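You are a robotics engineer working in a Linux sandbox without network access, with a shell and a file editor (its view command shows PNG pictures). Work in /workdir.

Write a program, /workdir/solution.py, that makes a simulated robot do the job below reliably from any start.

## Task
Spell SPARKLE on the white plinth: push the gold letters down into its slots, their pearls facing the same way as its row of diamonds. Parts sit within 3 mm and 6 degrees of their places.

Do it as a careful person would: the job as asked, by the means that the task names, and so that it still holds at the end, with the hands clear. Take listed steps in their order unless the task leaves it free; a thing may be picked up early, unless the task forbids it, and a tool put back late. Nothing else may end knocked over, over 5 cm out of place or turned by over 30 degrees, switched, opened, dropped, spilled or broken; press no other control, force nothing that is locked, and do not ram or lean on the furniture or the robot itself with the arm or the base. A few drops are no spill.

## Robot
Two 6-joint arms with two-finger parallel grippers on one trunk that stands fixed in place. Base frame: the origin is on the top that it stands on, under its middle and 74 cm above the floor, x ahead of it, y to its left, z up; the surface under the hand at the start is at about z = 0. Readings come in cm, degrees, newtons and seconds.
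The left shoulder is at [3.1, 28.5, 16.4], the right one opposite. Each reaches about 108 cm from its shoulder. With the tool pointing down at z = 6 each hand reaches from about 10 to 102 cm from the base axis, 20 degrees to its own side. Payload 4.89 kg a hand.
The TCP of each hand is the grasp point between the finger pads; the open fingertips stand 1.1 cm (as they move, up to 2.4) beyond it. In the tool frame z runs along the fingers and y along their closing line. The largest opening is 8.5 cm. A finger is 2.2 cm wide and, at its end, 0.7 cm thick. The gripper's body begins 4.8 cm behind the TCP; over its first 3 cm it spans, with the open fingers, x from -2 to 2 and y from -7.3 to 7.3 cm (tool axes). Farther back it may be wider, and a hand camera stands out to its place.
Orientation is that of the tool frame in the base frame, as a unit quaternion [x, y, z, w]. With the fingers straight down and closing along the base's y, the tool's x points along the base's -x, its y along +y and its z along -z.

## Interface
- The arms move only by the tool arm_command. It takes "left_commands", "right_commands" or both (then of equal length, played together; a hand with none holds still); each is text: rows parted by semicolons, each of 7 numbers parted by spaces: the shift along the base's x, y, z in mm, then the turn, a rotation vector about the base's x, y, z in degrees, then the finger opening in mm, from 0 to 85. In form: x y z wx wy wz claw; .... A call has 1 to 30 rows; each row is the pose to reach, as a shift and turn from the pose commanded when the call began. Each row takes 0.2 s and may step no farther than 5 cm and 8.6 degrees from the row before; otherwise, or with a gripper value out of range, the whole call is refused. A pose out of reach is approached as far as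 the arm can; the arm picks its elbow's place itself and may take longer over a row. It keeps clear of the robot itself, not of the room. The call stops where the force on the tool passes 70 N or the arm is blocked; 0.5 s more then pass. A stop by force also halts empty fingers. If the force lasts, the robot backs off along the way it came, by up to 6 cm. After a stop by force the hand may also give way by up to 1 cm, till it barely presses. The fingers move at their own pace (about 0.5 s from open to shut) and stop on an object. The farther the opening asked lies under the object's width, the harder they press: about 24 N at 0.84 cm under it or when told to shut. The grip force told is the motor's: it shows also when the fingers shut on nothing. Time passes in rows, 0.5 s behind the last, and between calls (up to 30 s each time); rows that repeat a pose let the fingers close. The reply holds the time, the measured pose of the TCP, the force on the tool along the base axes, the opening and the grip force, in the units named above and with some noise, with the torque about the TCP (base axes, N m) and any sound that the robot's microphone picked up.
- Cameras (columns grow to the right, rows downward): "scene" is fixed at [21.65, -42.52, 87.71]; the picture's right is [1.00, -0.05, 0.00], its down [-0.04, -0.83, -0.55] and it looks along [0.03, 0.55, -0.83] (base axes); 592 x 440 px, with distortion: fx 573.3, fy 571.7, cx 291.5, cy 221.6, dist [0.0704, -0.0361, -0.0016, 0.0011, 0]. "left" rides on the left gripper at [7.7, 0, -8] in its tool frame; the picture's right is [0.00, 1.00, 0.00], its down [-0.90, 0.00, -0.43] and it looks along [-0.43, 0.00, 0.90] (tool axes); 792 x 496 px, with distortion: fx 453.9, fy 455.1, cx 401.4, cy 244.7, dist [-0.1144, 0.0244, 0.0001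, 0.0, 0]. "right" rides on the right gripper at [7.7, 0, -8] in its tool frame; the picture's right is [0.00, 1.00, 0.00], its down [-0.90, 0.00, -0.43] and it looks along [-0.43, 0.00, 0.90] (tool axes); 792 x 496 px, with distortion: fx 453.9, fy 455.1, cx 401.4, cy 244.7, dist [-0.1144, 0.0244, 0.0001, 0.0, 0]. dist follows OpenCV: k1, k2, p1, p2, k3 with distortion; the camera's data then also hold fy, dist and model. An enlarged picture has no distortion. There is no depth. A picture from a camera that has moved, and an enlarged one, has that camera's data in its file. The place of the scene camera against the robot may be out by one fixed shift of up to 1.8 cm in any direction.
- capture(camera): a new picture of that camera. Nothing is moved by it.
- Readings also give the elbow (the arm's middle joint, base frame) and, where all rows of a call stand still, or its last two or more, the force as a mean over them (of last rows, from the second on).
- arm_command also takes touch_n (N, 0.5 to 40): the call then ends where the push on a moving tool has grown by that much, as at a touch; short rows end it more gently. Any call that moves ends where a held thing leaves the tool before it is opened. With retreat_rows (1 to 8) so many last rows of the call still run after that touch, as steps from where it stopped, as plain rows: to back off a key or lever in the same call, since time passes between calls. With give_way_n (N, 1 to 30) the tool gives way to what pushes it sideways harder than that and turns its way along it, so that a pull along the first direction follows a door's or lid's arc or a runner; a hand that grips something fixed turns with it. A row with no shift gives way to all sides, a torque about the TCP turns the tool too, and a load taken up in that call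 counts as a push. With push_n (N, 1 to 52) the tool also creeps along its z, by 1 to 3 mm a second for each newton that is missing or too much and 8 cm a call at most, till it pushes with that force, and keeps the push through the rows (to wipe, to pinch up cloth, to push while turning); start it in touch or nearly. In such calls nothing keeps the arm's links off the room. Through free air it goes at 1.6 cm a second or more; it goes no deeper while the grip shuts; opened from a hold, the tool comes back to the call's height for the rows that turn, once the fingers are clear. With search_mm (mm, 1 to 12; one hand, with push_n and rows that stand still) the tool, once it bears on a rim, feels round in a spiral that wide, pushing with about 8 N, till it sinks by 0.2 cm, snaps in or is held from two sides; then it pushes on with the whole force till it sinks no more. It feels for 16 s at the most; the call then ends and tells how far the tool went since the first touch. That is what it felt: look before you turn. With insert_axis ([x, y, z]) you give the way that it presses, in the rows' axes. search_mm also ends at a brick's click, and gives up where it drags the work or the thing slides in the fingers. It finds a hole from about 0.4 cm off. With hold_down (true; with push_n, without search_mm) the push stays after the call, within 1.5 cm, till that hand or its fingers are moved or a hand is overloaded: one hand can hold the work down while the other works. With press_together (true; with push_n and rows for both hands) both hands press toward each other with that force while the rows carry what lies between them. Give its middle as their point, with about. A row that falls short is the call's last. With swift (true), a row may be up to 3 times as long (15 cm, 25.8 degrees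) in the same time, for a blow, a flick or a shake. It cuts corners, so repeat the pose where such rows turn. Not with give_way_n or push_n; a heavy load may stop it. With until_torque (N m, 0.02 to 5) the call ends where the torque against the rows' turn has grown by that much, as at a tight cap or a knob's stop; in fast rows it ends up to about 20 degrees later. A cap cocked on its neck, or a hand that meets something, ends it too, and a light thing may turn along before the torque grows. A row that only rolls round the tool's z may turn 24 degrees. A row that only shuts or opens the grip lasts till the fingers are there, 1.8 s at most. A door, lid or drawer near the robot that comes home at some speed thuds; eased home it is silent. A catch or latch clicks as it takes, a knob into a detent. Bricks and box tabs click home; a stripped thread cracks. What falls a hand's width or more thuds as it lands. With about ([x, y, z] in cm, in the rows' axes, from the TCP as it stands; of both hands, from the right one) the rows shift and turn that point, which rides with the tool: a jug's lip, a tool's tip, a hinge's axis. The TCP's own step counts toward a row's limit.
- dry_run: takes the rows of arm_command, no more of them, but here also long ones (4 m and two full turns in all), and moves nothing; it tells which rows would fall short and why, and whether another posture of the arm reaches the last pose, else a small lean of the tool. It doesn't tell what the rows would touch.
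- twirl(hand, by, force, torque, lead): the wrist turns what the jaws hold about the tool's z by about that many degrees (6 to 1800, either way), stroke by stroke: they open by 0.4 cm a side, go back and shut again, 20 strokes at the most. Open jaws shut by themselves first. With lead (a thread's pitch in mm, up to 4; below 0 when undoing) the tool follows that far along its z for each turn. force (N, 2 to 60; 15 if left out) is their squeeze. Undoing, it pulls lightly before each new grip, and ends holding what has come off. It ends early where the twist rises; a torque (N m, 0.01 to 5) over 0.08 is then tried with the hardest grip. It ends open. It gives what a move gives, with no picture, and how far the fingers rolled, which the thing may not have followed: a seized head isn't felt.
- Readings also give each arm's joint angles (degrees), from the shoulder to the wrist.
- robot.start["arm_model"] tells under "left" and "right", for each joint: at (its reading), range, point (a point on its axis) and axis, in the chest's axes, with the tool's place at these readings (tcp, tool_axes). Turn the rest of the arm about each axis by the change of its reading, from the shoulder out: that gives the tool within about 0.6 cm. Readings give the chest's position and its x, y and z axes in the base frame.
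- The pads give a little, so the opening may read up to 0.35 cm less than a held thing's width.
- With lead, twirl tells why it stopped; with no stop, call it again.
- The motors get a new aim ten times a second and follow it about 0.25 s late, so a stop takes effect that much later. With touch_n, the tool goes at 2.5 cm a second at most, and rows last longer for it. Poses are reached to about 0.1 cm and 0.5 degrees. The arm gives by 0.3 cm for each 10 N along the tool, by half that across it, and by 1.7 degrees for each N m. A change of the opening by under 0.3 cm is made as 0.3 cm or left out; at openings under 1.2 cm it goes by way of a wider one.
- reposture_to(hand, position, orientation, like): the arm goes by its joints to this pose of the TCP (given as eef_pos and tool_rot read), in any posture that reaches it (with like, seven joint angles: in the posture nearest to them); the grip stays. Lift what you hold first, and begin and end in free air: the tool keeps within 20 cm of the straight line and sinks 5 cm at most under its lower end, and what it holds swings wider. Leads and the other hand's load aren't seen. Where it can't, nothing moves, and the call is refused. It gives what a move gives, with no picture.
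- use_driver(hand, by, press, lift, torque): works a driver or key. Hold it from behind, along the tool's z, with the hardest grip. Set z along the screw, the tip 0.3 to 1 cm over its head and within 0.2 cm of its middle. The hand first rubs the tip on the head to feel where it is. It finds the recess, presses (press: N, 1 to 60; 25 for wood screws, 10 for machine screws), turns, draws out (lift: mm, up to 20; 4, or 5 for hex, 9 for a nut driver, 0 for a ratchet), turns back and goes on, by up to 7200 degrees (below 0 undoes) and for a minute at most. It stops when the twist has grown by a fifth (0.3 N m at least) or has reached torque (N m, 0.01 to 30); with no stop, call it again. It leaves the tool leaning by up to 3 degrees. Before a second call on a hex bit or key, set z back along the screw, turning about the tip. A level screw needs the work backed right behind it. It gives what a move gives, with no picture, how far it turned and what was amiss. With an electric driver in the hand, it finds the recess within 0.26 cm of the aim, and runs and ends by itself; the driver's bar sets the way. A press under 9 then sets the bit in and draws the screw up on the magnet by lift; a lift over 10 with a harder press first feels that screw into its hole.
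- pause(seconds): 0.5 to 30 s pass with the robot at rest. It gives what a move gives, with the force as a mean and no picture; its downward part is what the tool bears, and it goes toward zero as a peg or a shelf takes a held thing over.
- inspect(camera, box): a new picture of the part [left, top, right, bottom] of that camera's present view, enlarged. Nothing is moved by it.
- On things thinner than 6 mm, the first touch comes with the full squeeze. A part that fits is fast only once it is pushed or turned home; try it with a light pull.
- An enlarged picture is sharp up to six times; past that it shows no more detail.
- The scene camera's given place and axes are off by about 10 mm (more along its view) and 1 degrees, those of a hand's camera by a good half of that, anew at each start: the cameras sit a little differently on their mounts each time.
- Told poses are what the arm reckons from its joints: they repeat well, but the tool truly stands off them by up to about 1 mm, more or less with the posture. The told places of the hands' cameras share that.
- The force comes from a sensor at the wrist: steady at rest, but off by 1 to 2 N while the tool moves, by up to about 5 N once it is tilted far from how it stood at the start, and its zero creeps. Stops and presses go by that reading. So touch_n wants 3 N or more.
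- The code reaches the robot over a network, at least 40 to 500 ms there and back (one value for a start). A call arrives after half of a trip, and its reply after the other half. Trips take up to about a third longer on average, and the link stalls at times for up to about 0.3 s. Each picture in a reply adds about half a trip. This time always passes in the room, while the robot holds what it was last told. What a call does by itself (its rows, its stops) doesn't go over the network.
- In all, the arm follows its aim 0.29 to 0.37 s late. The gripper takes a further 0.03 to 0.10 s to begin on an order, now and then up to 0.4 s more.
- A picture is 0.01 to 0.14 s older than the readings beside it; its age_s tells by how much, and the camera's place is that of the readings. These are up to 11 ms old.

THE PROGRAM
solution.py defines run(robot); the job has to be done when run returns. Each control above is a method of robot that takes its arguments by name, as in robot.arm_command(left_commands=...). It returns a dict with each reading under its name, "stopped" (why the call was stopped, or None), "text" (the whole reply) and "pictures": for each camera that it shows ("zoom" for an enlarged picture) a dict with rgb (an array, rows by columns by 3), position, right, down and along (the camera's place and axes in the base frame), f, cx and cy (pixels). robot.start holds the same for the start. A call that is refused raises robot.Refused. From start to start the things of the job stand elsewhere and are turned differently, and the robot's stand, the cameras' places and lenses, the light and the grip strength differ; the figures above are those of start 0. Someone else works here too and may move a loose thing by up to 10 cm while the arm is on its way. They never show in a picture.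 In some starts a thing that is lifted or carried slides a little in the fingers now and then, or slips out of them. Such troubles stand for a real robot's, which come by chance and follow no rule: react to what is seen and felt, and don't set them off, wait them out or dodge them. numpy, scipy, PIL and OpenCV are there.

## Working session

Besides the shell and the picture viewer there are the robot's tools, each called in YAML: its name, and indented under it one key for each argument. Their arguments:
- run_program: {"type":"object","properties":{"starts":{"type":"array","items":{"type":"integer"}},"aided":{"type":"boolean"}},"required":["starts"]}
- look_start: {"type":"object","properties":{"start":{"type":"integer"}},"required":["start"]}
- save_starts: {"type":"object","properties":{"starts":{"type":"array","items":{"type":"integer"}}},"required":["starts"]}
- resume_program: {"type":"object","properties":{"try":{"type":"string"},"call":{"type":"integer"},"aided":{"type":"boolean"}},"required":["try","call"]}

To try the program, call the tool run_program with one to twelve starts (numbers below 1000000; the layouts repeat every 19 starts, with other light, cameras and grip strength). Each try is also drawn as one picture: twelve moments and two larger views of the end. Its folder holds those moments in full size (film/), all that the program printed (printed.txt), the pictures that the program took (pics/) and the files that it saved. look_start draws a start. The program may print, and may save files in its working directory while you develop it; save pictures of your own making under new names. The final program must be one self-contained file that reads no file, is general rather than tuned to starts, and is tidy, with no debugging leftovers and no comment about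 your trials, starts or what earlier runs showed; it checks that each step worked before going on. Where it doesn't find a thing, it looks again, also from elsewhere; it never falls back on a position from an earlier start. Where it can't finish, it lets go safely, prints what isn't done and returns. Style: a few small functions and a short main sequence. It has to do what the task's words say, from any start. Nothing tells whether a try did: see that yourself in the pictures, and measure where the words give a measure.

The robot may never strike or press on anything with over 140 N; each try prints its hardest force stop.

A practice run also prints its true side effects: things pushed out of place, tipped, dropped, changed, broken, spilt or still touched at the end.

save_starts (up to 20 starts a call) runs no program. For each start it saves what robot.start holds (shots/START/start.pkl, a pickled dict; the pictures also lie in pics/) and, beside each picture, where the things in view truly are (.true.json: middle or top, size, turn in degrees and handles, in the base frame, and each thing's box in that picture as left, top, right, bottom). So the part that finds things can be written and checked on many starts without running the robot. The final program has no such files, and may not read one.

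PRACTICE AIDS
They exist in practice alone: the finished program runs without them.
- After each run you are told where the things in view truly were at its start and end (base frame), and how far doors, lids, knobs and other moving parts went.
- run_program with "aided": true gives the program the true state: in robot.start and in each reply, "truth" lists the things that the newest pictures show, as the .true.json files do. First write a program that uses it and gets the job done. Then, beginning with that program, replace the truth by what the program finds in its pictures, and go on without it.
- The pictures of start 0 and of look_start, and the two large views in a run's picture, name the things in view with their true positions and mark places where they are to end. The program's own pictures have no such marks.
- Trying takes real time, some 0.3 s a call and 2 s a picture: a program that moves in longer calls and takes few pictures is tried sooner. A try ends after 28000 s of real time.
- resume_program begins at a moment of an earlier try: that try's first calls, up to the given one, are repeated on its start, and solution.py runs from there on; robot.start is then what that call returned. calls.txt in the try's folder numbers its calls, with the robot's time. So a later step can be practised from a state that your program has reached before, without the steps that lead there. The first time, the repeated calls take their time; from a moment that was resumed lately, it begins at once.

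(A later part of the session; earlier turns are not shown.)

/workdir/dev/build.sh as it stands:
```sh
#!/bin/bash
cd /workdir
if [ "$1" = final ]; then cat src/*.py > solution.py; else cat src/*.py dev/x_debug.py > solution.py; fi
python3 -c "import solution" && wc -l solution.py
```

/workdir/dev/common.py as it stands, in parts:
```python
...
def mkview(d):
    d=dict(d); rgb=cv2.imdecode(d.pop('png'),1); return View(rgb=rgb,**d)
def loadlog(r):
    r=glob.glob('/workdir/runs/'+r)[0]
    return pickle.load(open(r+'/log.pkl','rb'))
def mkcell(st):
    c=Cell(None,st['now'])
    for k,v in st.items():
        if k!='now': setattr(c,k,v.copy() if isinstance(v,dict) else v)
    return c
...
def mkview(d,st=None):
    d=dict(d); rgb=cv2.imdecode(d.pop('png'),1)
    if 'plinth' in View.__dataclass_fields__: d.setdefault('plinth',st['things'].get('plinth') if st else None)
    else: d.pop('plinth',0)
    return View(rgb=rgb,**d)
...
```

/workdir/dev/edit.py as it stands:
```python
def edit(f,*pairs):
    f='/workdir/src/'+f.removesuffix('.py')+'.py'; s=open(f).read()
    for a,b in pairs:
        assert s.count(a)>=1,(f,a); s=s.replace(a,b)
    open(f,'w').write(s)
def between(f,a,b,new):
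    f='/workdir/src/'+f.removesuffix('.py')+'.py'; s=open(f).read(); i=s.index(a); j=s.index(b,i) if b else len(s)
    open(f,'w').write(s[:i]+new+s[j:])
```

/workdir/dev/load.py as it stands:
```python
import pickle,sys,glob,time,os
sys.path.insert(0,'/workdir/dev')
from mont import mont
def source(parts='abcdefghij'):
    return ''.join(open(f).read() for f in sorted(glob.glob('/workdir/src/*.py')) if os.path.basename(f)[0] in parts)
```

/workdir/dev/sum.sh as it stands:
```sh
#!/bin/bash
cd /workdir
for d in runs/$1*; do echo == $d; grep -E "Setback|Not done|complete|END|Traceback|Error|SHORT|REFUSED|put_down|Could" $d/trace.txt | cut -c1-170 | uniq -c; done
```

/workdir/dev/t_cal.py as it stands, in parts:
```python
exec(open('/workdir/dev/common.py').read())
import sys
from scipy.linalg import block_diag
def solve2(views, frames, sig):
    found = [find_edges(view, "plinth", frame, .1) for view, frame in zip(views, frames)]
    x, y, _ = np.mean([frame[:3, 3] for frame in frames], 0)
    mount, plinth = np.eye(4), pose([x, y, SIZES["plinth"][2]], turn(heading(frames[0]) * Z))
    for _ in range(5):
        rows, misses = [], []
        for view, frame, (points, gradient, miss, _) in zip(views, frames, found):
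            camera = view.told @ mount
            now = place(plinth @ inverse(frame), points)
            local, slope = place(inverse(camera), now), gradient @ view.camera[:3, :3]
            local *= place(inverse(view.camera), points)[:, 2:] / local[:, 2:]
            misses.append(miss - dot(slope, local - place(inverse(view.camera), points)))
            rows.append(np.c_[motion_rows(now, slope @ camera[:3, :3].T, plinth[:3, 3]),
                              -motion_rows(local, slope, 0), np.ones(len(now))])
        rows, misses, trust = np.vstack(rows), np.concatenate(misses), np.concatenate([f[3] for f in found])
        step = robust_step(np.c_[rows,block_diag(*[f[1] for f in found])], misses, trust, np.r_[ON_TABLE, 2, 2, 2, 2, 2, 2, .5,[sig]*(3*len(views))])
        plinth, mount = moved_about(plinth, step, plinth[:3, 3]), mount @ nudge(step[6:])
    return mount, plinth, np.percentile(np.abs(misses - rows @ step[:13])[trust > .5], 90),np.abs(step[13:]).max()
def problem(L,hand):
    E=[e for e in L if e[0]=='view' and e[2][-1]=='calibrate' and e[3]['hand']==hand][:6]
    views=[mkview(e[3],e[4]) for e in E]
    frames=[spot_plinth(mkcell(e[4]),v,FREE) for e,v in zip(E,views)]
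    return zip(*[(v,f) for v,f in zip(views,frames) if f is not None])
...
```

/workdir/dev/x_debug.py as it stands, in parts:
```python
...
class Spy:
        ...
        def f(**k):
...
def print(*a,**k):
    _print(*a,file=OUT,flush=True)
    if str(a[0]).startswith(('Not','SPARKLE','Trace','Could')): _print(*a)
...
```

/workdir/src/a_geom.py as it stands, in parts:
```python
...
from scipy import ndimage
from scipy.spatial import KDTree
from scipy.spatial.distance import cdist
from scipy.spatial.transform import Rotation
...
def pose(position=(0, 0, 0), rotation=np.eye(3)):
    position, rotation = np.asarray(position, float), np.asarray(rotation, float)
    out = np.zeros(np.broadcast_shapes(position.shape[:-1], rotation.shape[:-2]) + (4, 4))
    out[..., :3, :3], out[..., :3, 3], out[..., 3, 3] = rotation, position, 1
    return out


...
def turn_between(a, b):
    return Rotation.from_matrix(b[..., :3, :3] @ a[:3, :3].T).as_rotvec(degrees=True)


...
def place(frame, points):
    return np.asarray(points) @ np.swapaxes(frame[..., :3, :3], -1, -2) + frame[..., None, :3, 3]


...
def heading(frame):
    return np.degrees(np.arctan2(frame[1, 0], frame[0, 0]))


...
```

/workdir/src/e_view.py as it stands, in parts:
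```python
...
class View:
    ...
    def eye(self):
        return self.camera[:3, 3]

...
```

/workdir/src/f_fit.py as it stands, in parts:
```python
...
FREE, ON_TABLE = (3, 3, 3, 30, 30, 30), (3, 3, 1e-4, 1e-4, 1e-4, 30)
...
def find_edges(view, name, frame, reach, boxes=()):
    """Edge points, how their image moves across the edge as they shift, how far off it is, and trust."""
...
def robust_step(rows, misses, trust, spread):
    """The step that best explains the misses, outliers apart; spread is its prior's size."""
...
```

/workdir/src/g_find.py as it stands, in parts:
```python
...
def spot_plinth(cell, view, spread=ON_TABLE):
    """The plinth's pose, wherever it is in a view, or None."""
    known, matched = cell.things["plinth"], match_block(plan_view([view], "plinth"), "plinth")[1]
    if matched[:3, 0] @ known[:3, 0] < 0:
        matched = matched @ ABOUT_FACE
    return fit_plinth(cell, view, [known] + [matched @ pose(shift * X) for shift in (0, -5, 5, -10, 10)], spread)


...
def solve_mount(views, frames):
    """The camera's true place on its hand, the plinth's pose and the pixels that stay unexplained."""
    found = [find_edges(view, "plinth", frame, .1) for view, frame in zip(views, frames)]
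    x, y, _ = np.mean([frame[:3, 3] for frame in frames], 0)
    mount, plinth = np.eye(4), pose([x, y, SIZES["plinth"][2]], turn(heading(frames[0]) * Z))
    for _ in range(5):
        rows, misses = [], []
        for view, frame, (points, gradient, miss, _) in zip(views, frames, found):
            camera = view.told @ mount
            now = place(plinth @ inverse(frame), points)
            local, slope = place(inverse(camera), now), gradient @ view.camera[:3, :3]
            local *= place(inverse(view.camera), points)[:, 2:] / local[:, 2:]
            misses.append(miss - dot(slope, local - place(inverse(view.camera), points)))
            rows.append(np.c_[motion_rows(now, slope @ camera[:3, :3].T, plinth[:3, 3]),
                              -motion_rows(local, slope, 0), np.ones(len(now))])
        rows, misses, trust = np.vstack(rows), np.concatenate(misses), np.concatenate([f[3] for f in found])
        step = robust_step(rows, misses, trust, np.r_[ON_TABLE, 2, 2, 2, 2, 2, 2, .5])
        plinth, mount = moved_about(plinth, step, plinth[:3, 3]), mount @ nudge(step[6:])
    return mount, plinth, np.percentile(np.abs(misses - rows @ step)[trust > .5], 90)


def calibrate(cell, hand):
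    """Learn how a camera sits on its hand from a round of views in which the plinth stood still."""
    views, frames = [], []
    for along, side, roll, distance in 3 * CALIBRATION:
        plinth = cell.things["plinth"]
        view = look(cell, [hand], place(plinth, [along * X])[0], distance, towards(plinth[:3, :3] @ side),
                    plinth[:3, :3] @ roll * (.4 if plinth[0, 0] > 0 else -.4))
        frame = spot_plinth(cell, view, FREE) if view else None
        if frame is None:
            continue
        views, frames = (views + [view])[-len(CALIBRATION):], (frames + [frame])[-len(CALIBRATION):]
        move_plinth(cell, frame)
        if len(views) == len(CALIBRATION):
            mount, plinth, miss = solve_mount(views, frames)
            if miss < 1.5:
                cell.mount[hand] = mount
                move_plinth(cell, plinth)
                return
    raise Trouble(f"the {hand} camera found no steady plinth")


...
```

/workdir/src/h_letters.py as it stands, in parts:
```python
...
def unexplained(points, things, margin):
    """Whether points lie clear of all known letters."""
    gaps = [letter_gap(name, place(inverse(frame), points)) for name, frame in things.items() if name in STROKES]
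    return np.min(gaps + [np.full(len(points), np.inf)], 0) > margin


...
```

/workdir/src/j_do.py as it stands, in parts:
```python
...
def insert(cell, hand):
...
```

```bash
cd /workdir; python3 - <<'EOF'
import sys; sys.path.insert(0,'/workdir/dev')
from edit import *
edit('g_find',
('''    """The camera's true place on its hand, the plinth's pose and the pixels that stay unexplained."""
    found = [find_edges(view, "plinth", frame, .1) for view, frame in zip(views, frames)]
''','''    """The camera's true place on its hand, the plinth's pose and the pixels that stay unexplained.

    In each view the arm may stand about a millimetre off its told place."""
    found = [find_edges(view, "plinth", frame, .1) for view, frame in zip(views, frames)]
    slop, trust = block_diag(*(edges[1] for edges in found)), np.concatenate([edges[3] for edges in found])
'''),
('''        rows, misses, trust = np.vstack(rows), np.concatenate(misses), np.concatenate([f[3] for f in found])
        step = robust_step(rows, misses, trust, np.r_[ON_TABLE, 2, 2, 2, 2, 2, 2, .5])
''','''        rows, misses = np.vstack(rows), np.concatenate(misses)
        step = robust_step(np.c_[rows, slop], misses, trust, np.r_[ON_TABLE, [2] * 6, .5, [.1] * slop.shape[1]])[:rows.shape[1]]
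'''),
("if miss < 1.5:","if miss < 5:"))
edit('a_geom',("from scipy.spatial import KDTree\n","from scipy.linalg import block_diag\nfrom scipy.spatial import KDTree\n"))
EOF
cd dev; cat > t_cal2.py <<'EOF'
exec(open('/workdir/dev/common.py').read())
def problem(L,hand):
    E=[e for e in L if e[0]=='view' and e[2][-1]=='calibrate' and e[3]['hand']==hand][:6]
    views=[mkview(e[3],e[4]) for e in E]
    return views,[spot_plinth(mkcell(e[4]),v,FREE) for e,v in zip(E,views)]
for r in ('026_start332','026_start324'):
  L=loadlog(r); views,frames=problem(L,'left')
  def rep(tag,views,frames):
    m,p,miss=solve_mount(views,frames); print(r,tag,np.round(m[:3,3],2),np.round(turn_between(np.eye(4),m),2),np.round(p[:3,3],2),round(heading(p),2),round(miss,1))
  rep('plain',views,frames)
  # the plinth moved between views: shift the told cameras instead
  for n in (1,2,3):
    for d in (.6*X,.6*Y,1.5*X,1.5*Y,5*X,5*Y):
        T=pose(frames[0][:3,:3]@d)
        rep('moved %d %s'%(n,d),[replace(v,told=T@v.told,camera=T@v.camera) if k<n else v for k,v in enumerate(views)],[T@f if k<n else f for k,f in enumerate(frames)])
EOF
timeout 500 python3 t_cal2.py
```

```text
026_start332 plain [0.88 0.29 0.07] [ 0.06 -0.5  -0.09] [29.73 23.92  2.8 ] 146.62 2.5
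026_start332 moved 1 [0.6 0.  0. ] [1.04 0.26 0.08] [ 0.05 -0.61 -0.12] [29.67 24.    2.8 ] 146.64 3.2
026_start332 moved 1 [0.  0.6 0. ] [0.85 0.12 0.07] [-0.13 -0.49  0.06] [29.65 23.84  2.8 ] 146.43 6.5
026_start332 moved 1 [1.5 0.  0. ] [0.89 0.29 0.07] [ 0.06 -0.48 -0.1 ] [29.72 23.93  2.8 ] 146.63 2.9
026_start332 moved 1 [0.  1.5 0. ] [ 0.84 -0.17  0.06] [-0.47 -0.55  0.32] [29.53 23.71  2.8 ] 146.1 16.1
026_start332 moved 1 [5. 0. 0.] [0.88 0.29 0.06] [ 0.07 -0.47 -0.1 ] [29.73 23.93  2.8 ] 146.63 2.9
026_start332 moved 1 [0. 5. 0.] [0.87 0.29 0.07] [ 0.07 -0.47 -0.12] [29.73 23.93  2.8 ] 146.68 2.7
026_start332 moved 2 [0.6 0.  0. ] [1.17 0.25 0.08] [ 0.05 -0.67 -0.  ] [29.62 24.09  2.8 ] 146.51 3.5
026_start332 moved 2 [0.  0.6 0. ] [ 0.76 -0.01 -0.02] [-0.26 -0.34 -0.04] [29.6  23.79  2.8 ] 146.55 4.5
026_start332 moved 2 [1.5 0.  0. ] [1.66 0.2  0.08] [-0.06 -0.88  0.19] [29.36 24.42  2.8 ] 146.27 7.1
026_start332 moved 2 [0.  1.5 0. ] [ 0.57 -0.52 -0.15] [-0.87 -0.09  0.09] [29.4  23.62  2.8 ] 146.37 11.3
026_start332 moved 2 [5. 0. 0.] [0.83 0.32 0.05] [ 0.1  -0.38  0.02] [29.72 23.92  2.8 ] 146.49 3.8
026_start332 moved 2 [0. 5. 0.] [ 0.41 -1.32 -0.23] [-1.78  0.17 -0.4 ] [29.25 23.58  2.8 ] 146.99 25.0
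026_start332 moved 3 [0.6 0.  0. ] [1.2  0.23 0.1 ] [ 0.03 -0.91  0.06] [29.52 24.12  2.8 ] 146.44 4.2
026_start332 moved 3 [0.  0.6 0. ] [ 0.8  -0.01 -0.07] [-0.45 -0.49 -0.05] [29.56 23.7   2.8 ] 146.56 4.1
026_start332 moved 3 [1.5 0.  0. ] [2.1  0.21 0.09] [-0.01 -2.01  0.52] [29.32 24.4   2.8 ] 145.87 7.4
026_start332 moved 3 [0.  1.5 0. ] [ 0.66 -0.47 -0.29] [-1.2  -0.43 -0.07] [29.29 23.36  2.8 ] 146.56 10.1
026_start332 moved 3 [5. 0. 0.] [ 4.76  0.61 -0.01] [ 0.18 -4.91  1.65] [27.98 25.85  2.8 ] 144.45 23.0
026_start332 moved 3 [0. 5. 0.] [ 0.12 -1.42 -1.36] [-3.22 -0.2  -0.11] [28.59 22.23  2.8 ] 146.44 24.1
026_start324 plain [-0.35 -0.74 -0.39] [ 0.48  0.42 -0.16] [27.67 14.55  2.8 ] 31.41 1.0
026_start324 moved 1 [0.6 0.  0. ] [-0.38 -0.73 -0.38] [ 0.49  0.44 -0.16] [27.68 14.55  2.8 ] 31.41 1.0
026_start324 moved 1 [0.  0.6 0. ] [-0.27 -0.54 -0.41] [0.76 0.33 0.05] [27.65 14.65  2.8 ] 31.16 7.3
026_start324 moved 1 [1.5 0.  0. ] [-0.36 -0.74 -0.39] [ 0.49  0.43 -0.16] [27.68 14.55  2.8 ] 31.41 1.0
026_start324 moved 1 [0.  1.5 0. ] [-0.12 -0.2  -0.44] [1.27 0.16 0.4 ] [27.61 14.79  2.8 ] 30.72 17.6
026_start324 moved 1 [5. 0. 0.] [-0.35 -0.74 -0.39] [ 0.48  0.42 -0.16] [27.67 14.55  2.8 ] 31.42 1.0
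026_start324 moved 1 [0. 5. 0.] [ 0.4   1.13 -0.56] [ 3.22 -0.45  1.85] [27.46 15.37  2.8 ] 28.94 57.3
026_start324 moved 2 [0.6 0.  0. ] [-0.48 -0.65 -0.39] [ 0.56  0.37 -0.04] [27.83 14.56  2.8 ] 31.27 3.6
026_start324 moved 2 [0.  0.6 0. ] [-0.18 -0.57 -0.47] [ 0.62  0.24 -0.  ] [27.63 14.73  2.8 ] 31.22 5.4
026_start324 moved 2 [1.5 0.  0. ] [-0.34 -0.74 -0.39] [ 0.49  0.37 -0.11] [27.68 14.55  2.8 ] 31.36 1.2
026_start324 moved 2 [0.  1.5 0. ] [ 0.08 -0.3  -0.58] [ 0.81 -0.04  0.2 ] [27.58 14.99  2.8 ] 30.99 13.2
026_start324 moved 2 [5. 0. 0.] [-0.33 -0.75 -0.4 ] [ 0.49  0.35 -0.09] [27.67 14.55  2.8 ] 31.34 1.4
026_start324 moved 2 [0. 5. 0.] [ 1.07  0.72 -1.01] [ 1.54 -1.09  0.92] [27.4  16.01  2.8 ] 30.15 43.3
026_start324 moved 3 [0.6 0.  0. ] [-0.38 -0.6  -0.38] [ 0.56  0.57 -0.15] [27.99 14.7   2.8 ] 31.41 4.1
026_start324 moved 3 [0.  0.6 0. ] [-0.17 -0.69 -0.53] [ 0.64  0.27 -0.02] [27.54 14.85  2.8 ] 31.25 5.0
026_start324 moved 3 [1.5 0.  0. ] [-0.24 -0.66 -0.41] [ 0.5   1.05 -0.49] [28.05 14.89  2.8 ] 31.8 7.2
026_start324 moved 3 [0.  1.5 0. ] [ 0.09 -0.63 -0.73] [0.85 0.07 0.14] [27.34 15.3   2.8 ] 31.05 12.1
026_start324 moved 3 [5. 0. 0.] [-0.52 -1.1  -0.59] [-0.01  2.88 -0.22] [28.64 15.65  2.8 ] 31.44 27.9
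026_start324 moved 3 [0. 5. 0.] [ 1.17 -0.22 -1.53] [ 1.99 -0.88  0.78] [26.58 17.02  2.8 ] 30.3 39.6
```

```bash
cd /workdir; sed -i 's/if miss < 5:/if miss < 4:/' src/g_find.py; dev/build.sh
```

```text
1813 solution.py
```

run_program:
  starts: [332,334,335,336,337,338,339,340,341,342]

```text
start 332: the program ran to its end; ended at 814 s after 313 calls; force stops 0; side effects: none; picture: runs/027_start332/film.png
truly, at the start (base frame, cm): white plinth middle [29.6, 24.0, 1.4], turned -33.0 degrees; gold s-shaped letter middle [46.2, -8.6, 0.7], turned 83.0 degrees; gold p-shaped letter middle [28.7, -22.0, 0.7], turned 4.0 degrees; gold a-shaped letter middle [27.4, 54.2, 4.4], turned -92.0 degrees; gold r-shaped letter middle [20.2, -4.4, 0.7], turned -93.0 degrees; gold k-shaped letter middle [33.7, 60.9, 2.1], turned 172.0 degrees; gold l-shaped letter middle [27.5, -4.7, 4.4], turned -90.0 degrees; gold e-shaped letter middle [36.2, 48.3, 4.4], turned -92.0 degrees; letter stand middle [32.0, -7.5, 1.0], turned -90.0 degrees; gold t-shaped letter middle [27.2, 47.0, 4.4], turned -92.0 degrees; letter stand middle [31.8, 51.3, 1.0], turned -92.0 degrees
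truly, at the end (base frame, cm): white plinth middle [29.6, 24.0, 1.4], turned -33.0 degrees; gold s-shaped letter middle [17.1, 32.2, 5.2], turned -33.0 degrees; gold p-shaped letter middle [21.2, 29.4, 5.2], turned -34.0 degrees; gold a-shaped letter middle [25.5, 26.7, 5.2], turned -33.0 degrees; gold r-shaped letter middle [29.6, 24.0, 5.2], turned -33.0 degrees; gold k-shaped letter middle [33.8, 21.2, 5.2], turned -33.0 degrees; gold l-shaped letter middle [38.0, 18.5, 5.2], turned -33.0 degrees; gold e-shaped letter middle [42.1, 15.7, 5.2], turned -33.0 degrees
SPARKLE stands complete.

start 334: the program ran to its end; ended at 754 s after 314 calls; force stops 0; side effects: none; picture: runs/027_start334/film.png
truly, at the start (base frame, cm): white plinth middle [25.5, 22.8, 1.4], turned 40.0 degrees; gold s-shaped letter middle [36.5, -10.3, 4.4], turned -90.0 degrees; gold p-shaped letter middle [27.5, -11.9, 4.4], turned -90.0 degrees; gold a-shaped letter middle [17.4, 50.5, 0.6], turned 134.0 degrees; gold r-shaped letter middle [47.6, -4.8, 0.7], turned 104.0 degrees; gold k-shaped letter middle [36.5, 55.9, 4.4], turned -90.0 degrees; gold l-shaped letter middle [44.7, -16.0, 0.7], turned 53.0 degrees; gold e-shaped letter middle [49.5, 59.3, 0.6], turned -50.0 degrees; letter stand middle [32.0, -7.5, 1.0], turned -90.0 degrees; gold t-shaped letter middle [27.5, 47.1, 4.4], turned -90.0 degrees
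truly, at the end (base frame, cm): white plinth middle [25.5, 22.8, 1.4], turned 40.0 degrees; gold s-shaped letter middle [13.9, 13.2, 5.2], turned 40.0 degrees; gold p-shaped letter middle [17.7, 16.4, 5.2], turned 40.0 degrees; gold a-shaped letter middle [21.6, 19.6, 5.2], turned 39.0 degrees; gold r-shaped letter middle [25.5, 22.8, 5.2], turned 40.0 degrees; gold k-shaped letter middle [29.3, 26.0, 5.2], turned 40.0 degrees; gold l-shaped letter middle [33.1, 29.2, 5.2], turned 40.0 degrees; gold e-shaped letter middle [37.0, 32.4, 5.2], turned 41.0 degrees
SPARKLE stands complete.

start 335: the program ran to its end; ended at 697 s after 313 calls; force stops 0; side effects: none; picture: runs/027_start335/film.png
truly, at the start (base frame, cm): white plinth middle [27.4, 16.3, 1.4], turned -35.0 degrees; gold s-shaped letter middle [46.6, -18.1, 0.7], turned 75.0 degrees; gold p-shaped letter middle [23.7, -12.7, 2.8], turned 73.0 degrees; gold a-shaped letter middle [31.2, 60.6, 0.7], turned -177.0 degrees; gold r-shaped letter middle [36.2, -27.7, 0.7], turned -8.0 degrees; gold k-shaped letter middle [36.5, 50.9, 4.4], turned -90.0 degrees; gold l-shaped letter middle [27.5, -9.7, 4.4], turned -89.0 degrees; gold e-shaped letter middle [15.2, 55.1, 0.6], turned 94.0 degrees; letter stand middle [32.0, -12.5, 1.0], turned -90.0 degrees; gold t-shaped letter middle [27.5, 42.1, 4.4], turned -90.0 degrees
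truly, at the end (base frame, cm): white plinth middle [27.4, 16.3, 1.4], turned -35.0 degrees; gold s-shaped letter middle [15.2, 24.9, 5.2], turned -35.0 degrees; gold p-shaped letter middle [19.2, 22.0, 5.2], turned -35.0 degrees; gold a-shaped letter middle [23.4, 19.1, 5.2], turned -35.0 degrees; gold r-shaped letter middle [27.4, 16.2, 5.2], turned -35.0 degrees; gold k-shaped letter middle [31.5, 13.3, 5.2], turned -35.0 degrees; gold l-shaped letter middle [35.6, 10.5, 5.2], turned -35.0 degrees; gold e-shaped letter middle [39.8, 7.7, 5.2], turned -35.0 degrees
SPARKLE stands complete.

start 336: the program ran to its end; ended at 684 s after 307 calls; force stops 0; side effects: none; picture: runs/027_start336/film.png
truly, at the start (base frame, cm): white plinth middle [29.2, 13.7, 1.4], turned 23.0 degrees; gold s-shaped letter middle [21.8, -1.0, 0.7], turned 171.0 degrees; gold p-shaped letter middle [31.6, -25.0, 0.7], turned -13.0 degrees; gold a-shaped letter middle [46.1, 43.8, 0.6], turned -91.0 degrees; gold r-shaped letter middle [26.8, -1.7, 1.6], turned 0.0 degrees; gold k-shaped letter middle [36.8, 51.4, 4.4], turned -95.0 degrees; gold l-shaped letter middle [27.5, -9.8, 4.4], turned -90.0 degrees; gold e-shaped letter middle [36.1, 44.2, 4.4], turned -95.0 degrees; gold t-shaped letter middle [27.0, 43.4, 4.4], turned -95.0 degrees; letter stand middle [31.9, 47.4, 1.0], turned -95.0 degrees
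truly, at the end (base frame, cm): white plinth middle [29.2, 13.7, 1.4], turned 23.0 degrees; gold s-shaped letter middle [15.4, 8.0, 5.2], turned 22.0 degrees; gold p-shaped letter middle [19.9, 9.9, 5.2], turned 22.0 degrees; gold a-shaped letter middle [24.5, 11.8, 5.2], turned 22.0 degrees; gold r-shaped letter middle [29.2, 13.7, 5.2], turned 22.0 degrees; gold k-shaped letter middle [33.8, 15.7, 5.2], turned 22.0 degrees; gold l-shaped letter middle [38.4, 17.6, 5.2], turned 22.0 degrees; gold e-shaped letter middle [43.0, 19.5, 5.2], turned 23.0 degrees; gold t-shaped letter middle [27.0, 43.4, 4.4], turned -95.0 degrees; letter stand middle [31.9, 47.4, 1.0], turned -95.0 degrees
SPARKLE stands complete.

start 337: the program ran to its end; ended at 1157 s after 463 calls; force stops 0; side effects: none; picture: runs/027_start337/film.png
truly, at the start (base frame, cm): white plinth middle [25.6, 21.1, 1.4], turned -126.0 degrees; gold s-shaped letter middle [36.5, -10.3, 4.4], turned -90.0 degrees; gold p-shaped letter middle [25.4, -16.3, 2.0], turned 84.0 degrees; gold a-shaped letter middle [21.5, 44.2, 0.7], turned 149.0 degrees; gold r-shaped letter middle [47.3, -3.7, 0.6], turned -123.0 degrees; gold k-shaped letter middle [47.6, 59.3, 0.7], turned 88.0 degrees; gold l-shaped letter middle [36.1, -20.9, 0.6], turned -146.0 degrees; gold e-shaped letter middle [48.8, 48.4, 0.7], turned 44.0 degrees; letter stand middle [32.0, -7.5, 1.0], turned -90.0 degrees; gold t-shaped letter middle [27.5, 47.1, 4.4], turned -90.0 degrees
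truly, at the end (base frame, cm): white plinth middle [25.6, 21.1, 1.4], turned -126.0 degrees; gold s-shaped letter middle [34.5, 33.1, 5.2], turned -126.0 degrees; gold p-shaped letter middle [31.5, 29.1, 5.2], turned -127.0 degrees; gold a-shaped letter middle [28.5, 25.1, 5.2], turned -127.0 degrees; gold r-shaped letter middle [25.6, 21.1, 5.2], turned -126.0 degrees; gold k-shaped letter middle [22.6, 17.1, 5.2], turned -126.0 degrees; gold l-shaped letter middle [19.6, 13.0, 5.2], turned -126.0 degrees; gold e-shaped letter middle [16.6, 9.0, 5.2], turned -127.0 degrees
SPARKLE stands complete.

start 338: the program ran to its end; ended at 789 s after 348 calls; force stops 0; side effects: none; picture: runs/027_start338/film.png
truly, at the start (base frame, cm): white plinth middle [20.4, 27.9, 1.4], turned -9.0 degrees; gold s-shaped letter middle [31.5, -10.3, 4.4], turned -90.0 degrees; gold p-shaped letter middle [22.4, 4.0, 0.7], turned 165.0 degrees; gold a-shaped letter middle [18.1, 37.9, 0.7], turned -27.0 degrees; gold r-shaped letter middle [31.5, -3.1, 4.4], turned -90.0 degrees; gold k-shaped letter middle [36.3, 65.3, 0.7], turned 141.0 degrees; gold l-shaped letter middle [22.5, -4.7, 4.4], turned -90.0 degrees; gold e-shaped letter middle [40.9, 47.8, 2.1], turned -179.0 degrees; letter stand middle [27.0, 51.5, 1.0], turned -90.0 degrees; gold t-shaped letter middle [22.5, 47.1, 4.4], turned -90.0 degrees; letter stand middle [27.0, -7.5, 1.0], turned -90.0 degrees
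truly, at the end (base frame, cm): white plinth middle [20.4, 27.9, 1.4], turned -9.0 degrees; gold s-shaped letter middle [5.6, 30.1, 5.2], turned -9.0 degrees; gold p-shaped letter middle [10.5, 29.4, 5.2], turned -8.0 degrees; gold a-shaped letter middle [15.5, 28.7, 5.2], turned -9.0 degrees; gold r-shaped letter middle [20.4, 27.8, 5.2], turned -9.0 degrees; gold k-shaped letter middle [25.4, 27.1, 5.2], turned -9.0 degrees; gold l-shaped letter middle [30.3, 26.3, 5.2], turned -9.0 degrees; gold e-shaped letter middle [35.2, 25.5, 5.2], turned -9.0 degrees
SPARKLE stands complete.

start 339: the program ran to its end; ended at 638 s after 292 calls; force stops 0; side effects: none; picture: runs/027_start339/film.png
truly, at the start (base frame, cm): white plinth middle [35.0, 6.5, 1.4], turned 161.0 degrees; gold s-shaped letter middle [44.6, -11.0, 0.7], turned 94.0 degrees; gold p-shaped letter middle [21.7, -13.3, 2.1], turned -71.0 degrees; gold a-shaped letter middle [46.8, 39.5, 0.7], turned 127.0 degrees; gold r-shaped letter middle [35.8, -11.5, 4.4], turned -90.0 degrees; gold k-shaped letter middle [36.5, 45.9, 4.4], turned -90.0 degrees; gold l-shaped letter middle [26.8, -13.0, 4.4], turned -90.0 degrees; gold e-shaped letter middle [36.5, 38.7, 4.4], turned -90.0 degrees; gold t-shaped letter middle [27.5, 37.1, 4.4], turned -90.0 degrees; letter stand middle [31.3, -15.9, 1.0], turned -90.0 degrees; letter stand middle [32.0, 41.5, 1.0], turned -90.0 degrees
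truly, at the end (base frame, cm): white plinth middle [35.0, 6.5, 1.4], turned 161.0 degrees; gold s-shaped letter middle [49.2, 1.6, 5.2], turned 161.0 degrees; gold p-shaped letter middle [44.4, 3.3, 5.2], turned 161.0 degrees; gold a-shaped letter middle [39.7, 4.9, 5.2], turned 161.0 degrees; gold r-shaped letter middle [35.0, 6.5, 5.2], turned 162.0 degrees; gold k-shaped letter middle [30.2, 8.1, 5.2], turned 161.0 degrees; gold l-shaped letter middle [25.5, 9.8, 5.2], turned 161.0 degrees; gold e-shaped letter middle [20.8, 11.4, 5.2], turned 161.0 degrees; gold t-shaped letter middle [27.5, 37.1, 4.4], turned -90.0 degrees; letter stand middle [31.4, -15.9, 1.0], turned -90.0 degrees
SPARKLE stands complete.

start 340: the program ran to its end; ended at 619 s after 281 calls; force stops 0; side effects: none; picture: runs/027_start340/film.png
truly, at the start (base frame, cm): white plinth middle [27.6, 25.4, 1.4], turned -17.0 degrees; gold s-shaped letter middle [36.1, -16.3, 3.6], turned -113.0 degrees; gold p-shaped letter middle [22.5, -11.9, 4.4], turned -90.0 degrees; gold a-shaped letter middle [22.6, 54.7, 4.4], turned -97.0 degrees; gold r-shaped letter middle [31.5, -3.1, 4.4], turned -90.0 degrees; gold k-shaped letter middle [31.8, 55.2, 4.4], turned -97.0 degrees; gold l-shaped letter middle [13.5, -9.7, 0.6], turned 89.0 degrees; gold e-shaped letter middle [30.9, 48.1, 4.4], turned -97.0 degrees; letter stand middle [27.0, -7.5, 1.0], turned -90.0 degrees; letter stand middle [26.8, 51.4, 1.0], turned -97.0 degrees
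truly, at the end (base frame, cm): white plinth middle [27.6, 25.4, 1.4], turned -17.0 degrees; gold s-shaped letter middle [13.2, 29.7, 5.2], turned -17.0 degrees; gold p-shaped letter middle [18.0, 28.2, 5.2], turned -17.0 degrees; gold a-shaped letter middle [22.8, 26.8, 5.2], turned -17.0 degrees; gold r-shaped letter middle [27.5, 25.4, 5.2], turned -16.0 degrees; gold k-shaped letter middle [32.4, 23.9, 5.2], turned -17.0 degrees; gold l-shaped letter middle [37.2, 22.5, 5.2], turned -17.0 degrees; gold e-shaped letter middle [42.0, 21.1, 5.2], turned -17.0 degrees
SPARKLE stands complete.

start 341: the program ran to its end; ended at 757 s after 336 calls; force stops 0; side effects: none; picture: runs/027_start341/film.png
truly, at the start (base frame, cm): white plinth middle [24.5, 17.3, 1.4], turned -84.0 degrees; gold s-shaped letter middle [46.7, -10.7, 0.6], turned -50.0 degrees; gold p-shaped letter middle [27.5, -16.9, 4.4], turned -90.0 degrees; gold a-shaped letter middle [27.5, 49.3, 4.4], turned -90.0 degrees; gold r-shaped letter middle [36.5, -8.1, 4.4], turned -90.0 degrees; gold k-shaped letter middle [25.6, 58.4, 0.7], turned -178.0 degrees; gold l-shaped letter middle [19.2, -19.3, 0.6], turned 95.0 degrees; gold e-shaped letter middle [36.5, 43.7, 4.4], turned -90.0 degrees; letter stand middle [32.0, -12.5, 1.0], turned -90.0 degrees; letter stand middle [32.0, 46.5, 1.0], turned -90.0 degrees; gold t-shaped letter middle [27.5, 42.1, 4.4], turned -90.0 degrees
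truly, at the end (base frame, cm): white plinth middle [24.5, 17.3, 1.4], turned -84.0 degrees; gold s-shaped letter middle [22.8, 32.2, 5.2], turned -84.0 degrees; gold p-shaped letter middle [23.4, 27.2, 5.2], turned -84.0 degrees; gold a-shaped letter middle [23.9, 22.3, 5.2], turned -83.0 degrees; gold r-shaped letter middle [24.5, 17.3, 5.2], turned -84.0 degrees; gold k-shaped letter middle [25.0, 12.4, 5.2], turned -83.0 degrees; gold l-shaped letter middle [25.6, 7.4, 5.2], turned -84.0 degrees; gold e-shaped letter middle [26.1, 2.4, 5.2], turned -84.0 degrees
SPARKLE stands complete.

start 342: the program ran to its end; ended at 597 s after 285 calls; force stops 0; side effects: none; picture: runs/027_start342/film.png
truly, at the start (base frame, cm): white plinth middle [23.1, 14.7, 1.4], turned -168.0 degrees; gold s-shaped letter middle [31.5, -15.3, 4.4], turned -90.0 degrees; gold p-shaped letter middle [22.5, -16.9, 4.4], turned -90.0 degrees; gold a-shaped letter middle [22.0, 50.8, 4.4], turned -90.0 degrees; gold r-shaped letter middle [11.9, -8.6, 0.6], turned 86.0 degrees; gold k-shaped letter middle [31.0, 52.3, 4.4], turned -90.0 degrees; gold l-shaped letter middle [19.0, -3.7, 3.6], turned -2.0 degrees; gold e-shaped letter middle [25.4, 37.2, 2.1], turned -157.0 degrees; letter stand middle [27.0, -12.5, 1.0], turned -90.0 degrees
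truly, at the end (base frame, cm): white plinth middle [23.1, 14.7, 1.4], turned -168.0 degrees; gold s-shaped letter middle [37.8, 17.8, 5.2], turned -168.0 degrees; gold p-shaped letter middle [32.9, 16.7, 5.2], turned -168.0 degrees; gold a-shaped letter middle [28.0, 15.7, 5.2], turned -169.0 degrees; gold r-shaped letter middle [23.2, 14.7, 5.2], turned -168.0 degrees; gold k-shaped letter middle [18.2, 13.7, 5.2], turned -168.0 degrees; gold l-shaped letter middle [13.3, 12.6, 5.2], turned -168.0 degrees; gold e-shaped letter middle [8.5, 11.6, 5.2], turned -168.0 degrees; letter stand middle [27.0, -12.5, 1.0], turned -90.0 degrees
SPARKLE stands complete.
```

```bash
cd /workdir; dev/sum.sh 027
```

```text
== runs/027_start332
      1 SPARKLE stands complete.
      1  313  813.7  END cpu 58
== runs/027_start334
      1 SPARKLE stands complete.
      1  314  754.0  END cpu 56
== runs/027_start335
      1 SPARKLE stands complete.
      1  313  696.8  END cpu 59
== runs/027_start336
      1 SPARKLE stands complete.
      1  307  684.2  END cpu 59
== runs/027_start337
      1  287  706.0    SHORT P([14.7, 28.15, 3.94] r[-116.0, 116.0, 55.1]) t: 706.0
      1 Setback: no letter lay within the fingers' reach
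      1 Setback: the left hand did not get a proper grip on A
      1  370  925.0    SHORT P([8.24, 28.82, 2.63] r[-77.8, 141.5, 12.9]) t: 925.0
      1 Setback: the right hand met something
      1 Setback: A has shifted in the left hand
      1 SPARKLE stands complete.
      1  463 1156.7  END cpu 98
== runs/027_start338
      1  210  481.4    SHORT P([33.76, 36.0, 3.82] r[-141.0, -50.8, 25.1]) t: 481.4
      1 Setback: no letter lay within the fingers' reach
      1 Setback: the left arm has no free way
      1 SPARKLE stands complete.
      1  348  788.7  END cpu 74
== runs/027_start339
      1 SPARKLE stands complete.
      1  292  638.1  END cpu 57
== runs/027_start340
      1   14   25.5   SHORT P([25.24, 42.24, 37.01] r[-41.4, -164.1, -15.3]) t: 25.5
      1 SPARKLE stands complete.
      1  281  618.9  END cpu 57
== runs/027_start341
      1  229  533.6    SHORT P([25.62, 56.86, 2.4] r[-128.9, 125.2, 0.0]) t: 533.6
      1 Setback: the left hand met something
      1 SPARKLE stands complete.
      1  336  757.0  END cpu 68
== runs/027_start342
      1 SPARKLE stands complete.
      1  285  597.3  END cpu 59
```

```bash
cd /workdir; awk '$1+0>=280 || /Setback|^[a-z]/' runs/027_start337/trace.txt | grep -v -E "fit (stand|plinth)| plan " | cut -c1-230 | head -120
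```

```text
 281  675.0  > fetch
 281  675.0   > drag A
 284  692.5      fit A share 0.70 moved 0.11 0.7
 286  699.8     STOP stopped in row 10 (left hand): the force on the tool changed by as much as was asked; the commanded pose now lies on the row's line, as far along as the tool got [[-0.2, 1.6, 1.7], [0.2, -0.2, 0.0]]
 287  706.0    SHORT P([14.7, 28.15, 3.94] r[-116.0, 116.0, 55.1]) t: 706.0
left_eef_pos: [17.41, 34.7, 3.62]
left_tool_rot: [0.669, -0.669, -0.318, -0.062]
left_contact_force: [0.9, 5.6, 16.3]
left_torque: [-0.01, 0.03, 0.03]
left_opening: 0.57
left_grasp_force: 3.2
left_joint angles: [16.0, -12.9, 0.0, 152.8, 109.2, 113.2, 112.5]
left_elbow: [-3.31, 43.91, 57.79]
right_eef_pos: [25.77, -3.31, 46.41]
right_tool_rot: [-0.383, 0.924, 0.001, 0.001]
right_contact_force: [0.1, -0.4, -0.2]
right_torque: [0.06, 0.01, 0.01]
right_opening: 2.6
right_grasp_force: 0.0
right_joint angles: [45.0, -8.1, 0.0, 80.1, 72.1, 90.0, 0.0]
right_elbow: [1.29, -45.69, 58.5]
left joints allow a turn about the tool's z of: [280.0, -60.0]
chest position: [0.01, 0.0, 16.39]
chest axes: [[1.0, 0.0, 0.0001], [0.0, 1.0, 0.0002], [-0.0001, -0.0002, 1.0]]
Setback: no letter lay within the fingers' reach
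 288  708.3  > survey
 311  756.3   > relocate_plinth P([25.4, 20.8, 2.8] r[0.0, 0.0, 54.0])
 313  760.9   > find_stands [10]
 313  760.9   > examine [16.4, 34.76, 2.15] .
 321  791.4    = recognise (A P([15.1, 33.09, 0.77] r[26.0, 112.4, 112.6]) True) cpu 2.3
 321  791.4   = examine True cpu 3.2
 321  791.4     plinth at [25.58, 21.05, 1.4] yaw -126.5 tilt 0
 321  791.4     T at [27.5, 47.06, 4.57] yaw -90.0 tilt 0
 321  791.4     S at [34.5, 33.11, 5.2] yaw -126.5 tilt 0
 321  791.4     R at [25.58, 21.05, 5.2] yaw -126.5 tilt 0
 321  791.4     K at [22.61, 17.03, 5.2] yaw -126.5 tilt 0
 321  791.4     L at [19.64, 13.01, 5.2] yaw -126.5 tilt 0
 321  791.4     E at [16.66, 8.99, 5.2] yaw -126.5 tilt 0
 321  791.4     P at [31.53, 29.09, 5.2] yaw -126.5 tilt 0
 321  791.4     stand 1 at [31.82, -7.73, 1.0] yaw 0.0 tilt 0
 321  791.4     stand 2 at [31.95, 51.69, 1.0] yaw 0.0 tilt 0
 321  791.4     A at [16.16, 35.25, 0.78] yaw 153.7 tilt 90
 321  791.4  > fetch
 321  791.4   > pick A left P([0.0, 1.93, -2.04] r[31.3, -31.3, 86.0]) 2.00
 324  802.5      fit A share 0.91 moved 0.01 0.2
Setback: the left hand did not get a proper grip on A
 330  815.6  > survey
 351  863.8   > relocate_plinth P([25.4, 20.8, 2.8] r[0.0, 0.0, 54.0])
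 353  867.5   > find_stands [10]
 353  867.5   > examine [9.83, 30.32, 1.9] .
 363  904.1    = recognise (A P([8.27, 28.83, 0.67] r[30.9, 108.6, 108.5]) True) cpu 1.7
 363  904.1   = examine True cpu 2.6
 363  904.1     plinth at [25.56, 21.04, 1.4] yaw -126.5 tilt 0
 363  904.1     T at [27.5, 47.06, 4.57] yaw -90.0 tilt 0
 363  904.1     S at [34.48, 33.1, 5.2] yaw -126.5 tilt 0
 363  904.1     R at [25.56, 21.04, 5.2] yaw -126.5 tilt 0
 363  904.1     K at [22.59, 17.01, 5.2] yaw -126.5 tilt 0
 363  904.1     L at [19.62, 12.99, 5.2] yaw -126.5 tilt 0
 363  904.1     E at [16.65, 8.97, 5.2] yaw -126.5 tilt 0
 363  904.1     P at [31.51, 29.08, 5.2] yaw -126.5 tilt 0
 363  904.1     stand 1 at [32.01, -7.56, 1.0] yaw 90.0 tilt 0
 363  904.1     stand 2 at [31.97, 51.48, 1.0] yaw 90.1 tilt 0
 363  904.1     A at [9.56, 30.86, 0.68] yaw 147.5 tilt 90
 363  904.1  > fetch
 363  904.1   > pick A right P([0.0, 1.95, -0.07] r[54.3, 54.3, -77.6]) 4.40
 368  919.5      fit A share 0.93 moved 0.05 0.0
 370  925.0    SHORT P([8.24, 28.82, 2.63] r[-77.8, 141.5, 12.9]) t: 925.0
left_eef_pos: [-14.45, 17.57, 44.11]
left_tool_rot: [0.793, 0.609, -0.002, 0.002]
left_contact_force: [0.1, 0.4, -0.2]
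left_torque: [-0.04, 0.02, 0.01]
left_opening: 8.53
left_grasp_force: 0.0
left_joint angles: [105.1, -25.1, 0.0, 95.1, 70.3, 90.0, 0.1]
left_elbow: [9.99, 59.61, 54.91]
right_eef_pos: [8.17, 28.6, 3.22]
right_tool_rot: [-0.471, 0.864, 0.081, 0.157]
right_contact_force: [-0.1, -1.2, 0.3]
right_torque: [0.14, -0.02, 0.04]
right_opening: 5.8
right_grasp_force: 0.1
right_joint angles: [80.1, 36.4, 0.0, 98.9, 154.0, 98.2, 21.6]
right_elbow: [9.6, -17.01, 50.59]
right hand out of reach, approached as far as the arm can: row 15 (row 15: the arm would meet the robot's body; short by 0.6 cm and 0.0 degrees)
right joints allow a turn about the tool's z of: [0.0, -80.0]
chest position: [0.01, 0.0, 16.39]
chest axes: [[1.0, 0.0, 0.0], [0.0, 1.0, 0.0], [0.0, 0.0, 1.0]]
Setback: the right hand met something
 372  928.9  > survey
 397  983.7   > relocate_plinth P([25.4, 20.8, 2.8] r[0.0, 0.0, 54.0])
 399  988.4   > find_stands [10]
 399  988.4   > examine [9.77, 30.38, 2.24] .
 409 1018.7    = recognise (A P([8.27, 28.81, 0.69] r[31.7, 108.8, 109.1]) True) cpu 2.1
 409 1018.7   = examine True cpu 2.7
 409 1018.7     plinth at [25.56, 21.09, 1.4] yaw -126.5 tilt 0
 409 1018.7     T at [27.5, 47.06, 4.57] yaw -90.0 tilt 0
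 409 1018.7     S at [34.48, 33.15, 5.2] yaw -126.5 tilt 0
 409 1018.7     R at [25.56, 21.09, 5.2] yaw -126.5 tilt 0
 409 1018.7     K at [22.58, 17.07, 5.2] yaw -126.5 tilt 0
 409 1018.7     L at [19.61, 13.05, 5.2] yaw -126.5 tilt 0
 409 1018.7     E at [16.63, 9.03, 5.2] yaw -126.5 tilt 0
 409 1018.7     P at [31.5, 29.13, 5.2] yaw -126.5 tilt 0
 409 1018.7     stand 1 at [31.83, 51.65, 1.0] yaw 0.0 tilt 0
 409 1018.7     stand 2 at [31.95, -7.78, 1.0] yaw 0.1 tilt 0
 409 1018.7     A at [9.56, 30.84, 0.7] yaw 147.6 tilt 90
 409 1018.7  > fetch
 409 1018.7   > pick A left P([0.0, 1.95, -0.3] r[42.9, 42.9, -82.4]) 4.40
 413 1031.5      fit A share 0.92 moved 0.07 0.0
 416 1038.7      closed 4.4 want 4.40
 419 1042.8    > measure_hold left [1]
 419 1042.8       fit A share 0.89 moved 0.10 14.9
 419 1042.8      held A at [9.62, 30.8, 10.38] yaw 145.0 tilt 105 grip P([-0.05, 1.71, -0.79] r[29.8, 33.4, -86.6]) open 4.4
 420 1044.3  > hand_over left
 420 1044.3   = plan_handover (P([-0.08, -0.1, 4.23] r[178.5, 0.0, -23.5]) 1.20 P([45.44, -1.27, 26.02] r[80.3, -9.1, 28.2])) cpu 1.0
 426 1062.7   > measure_hold left [2]
 426 1062.7      fit A share 0.53 moved 0.26 0.8
 426 1062.7      fit A share 0.56 moved 1.09 1.3
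 426 1062.7      fit A share 0.30 moved 0.45 13.6
 426 1062.7      fit A share 0.62 moved 1.03 10.2
 426 1062.7      fit A share 0.39 moved 1.06 4.1
```

```bash
cd /workdir; grep -B8 -A32 "SHORT" runs/027_start341/trace.txt | grep -v -E "fit (stand|plinth)" | cut -c1-230; grep -B6 -A6 "no free way" runs/027_start338/trace.txt | cut -c1-200
```

```text
 221  512.4    > measure_hold left [2]
 221  512.4       fit E share 0.90 moved 0.01 0.1
 221  512.4      held E at [26.12, 2.38, 5.18] yaw -83.7 tilt 0 grip P([-0.75, -0.11, 5.1] r[180.0, -0.0, 0.3]) open 1.2
 223  517.3  > fetch
 223  517.3     plan K (2.84 left P([0.0, 1.71, 0.94] r[69.3, 69.3, -69.3]) 4.40) cpu 0.2
 223  517.3   > pick K left P([0.0, 1.71, 0.94] r[69.3, 69.3, -69.3]) 4.40
 227  528.5      fit K share 0.81 moved 0.05 0.0
 229  533.6    SHORT P([25.62, 56.86, 2.4] r[-128.9, 125.2, 0.0]) t: 533.6
left_eef_pos: [25.59, 56.86, 3.26]
left_tool_rot: [0.718, -0.696, -0.001, -0.001]
left_contact_force: [0.8, -0.4, -0.2]
left_torque: [0.07, 0.1, 0.03]
left_opening: 5.83
left_grasp_force: 0.0
left_joint angles: [-70.1, -23.4, 0.0, 158.9, 135.7, 90.1, 21.6]
left_elbow: [0.91, 25.89, 55.39]
left hand out of reach, approached as far as the arm can: row 14 (row 14: the arm would meet the robot's body; short by 0.7 cm and 0.0 degrees)
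right_eef_pos: [41.32, -1.14, 16.57]
right_tool_rot: [0.675, 0.52, -0.208, -0.48]
right_contact_force: [0.3, 2.0, -2.0]
right_torque: [0.09, 0.18, 0.31]
right_opening: 8.51
right_grasp_force: 0.0
right_joint angles: [16.9, 28.2, 0.0, 89.5, 63.8, 50.3, 100.8]
right_elbow: [25.01, -35.5, 53.9]
left joints allow a turn about the tool's z of: [190.0, -150.0]
chest position: [-0.01, 0.0, 16.4]
chest axes: [[1.0, 0.0, 0.0], [0.0, 1.0, 0.0], [0.0, 0.0, 1.0]]
Setback: the left hand met something
 231  537.1  > survey
 252  576.9   > relocate_plinth P([24.6, 17.2, 2.8] r[0.0, 0.0, 96.0])
 254  579.7   > find_stands [10]
 302  677.8    > measure_hold right [2]
 302  677.8       fit S share 0.90 moved 0.07 0.1
 302  677.8      held S at [5.57, 30.13, 5.3] yaw -9.2 tilt 0 grip P([1.12, -0.09, 5.64] r[0.0, -133.9, -0.0]) open 1.2
 304  682.2  > fetch
 304  682.2     plan P (3.02 left P([-0.16, 1.74, 4.42] r[83.7, -39.1, 39.1]) 4.19) cpu 1.5
 304  682.2   > pick P left P([-0.16, 1.74, 4.42] r[83.7, -39.1, 39.1]) 4.19
Setback: the left arm has no free way
 305  688.5  > fetch
 305  688.5     plan P (3.09 left P([-0.16, 1.74, 4.42] r[83.7, -39.1, 39.1]) 4.19) cpu 0.6
 305  688.5   > pick P left P([-0.16, 1.74, 4.42] r[83.7, -39.1, 39.1]) 4.19
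 310  706.6      fit P share 0.95 moved 0.10 0.4
 313  713.1      closed 4.2 want 4.19
 316  716.9    > measure_hold left [1]
```

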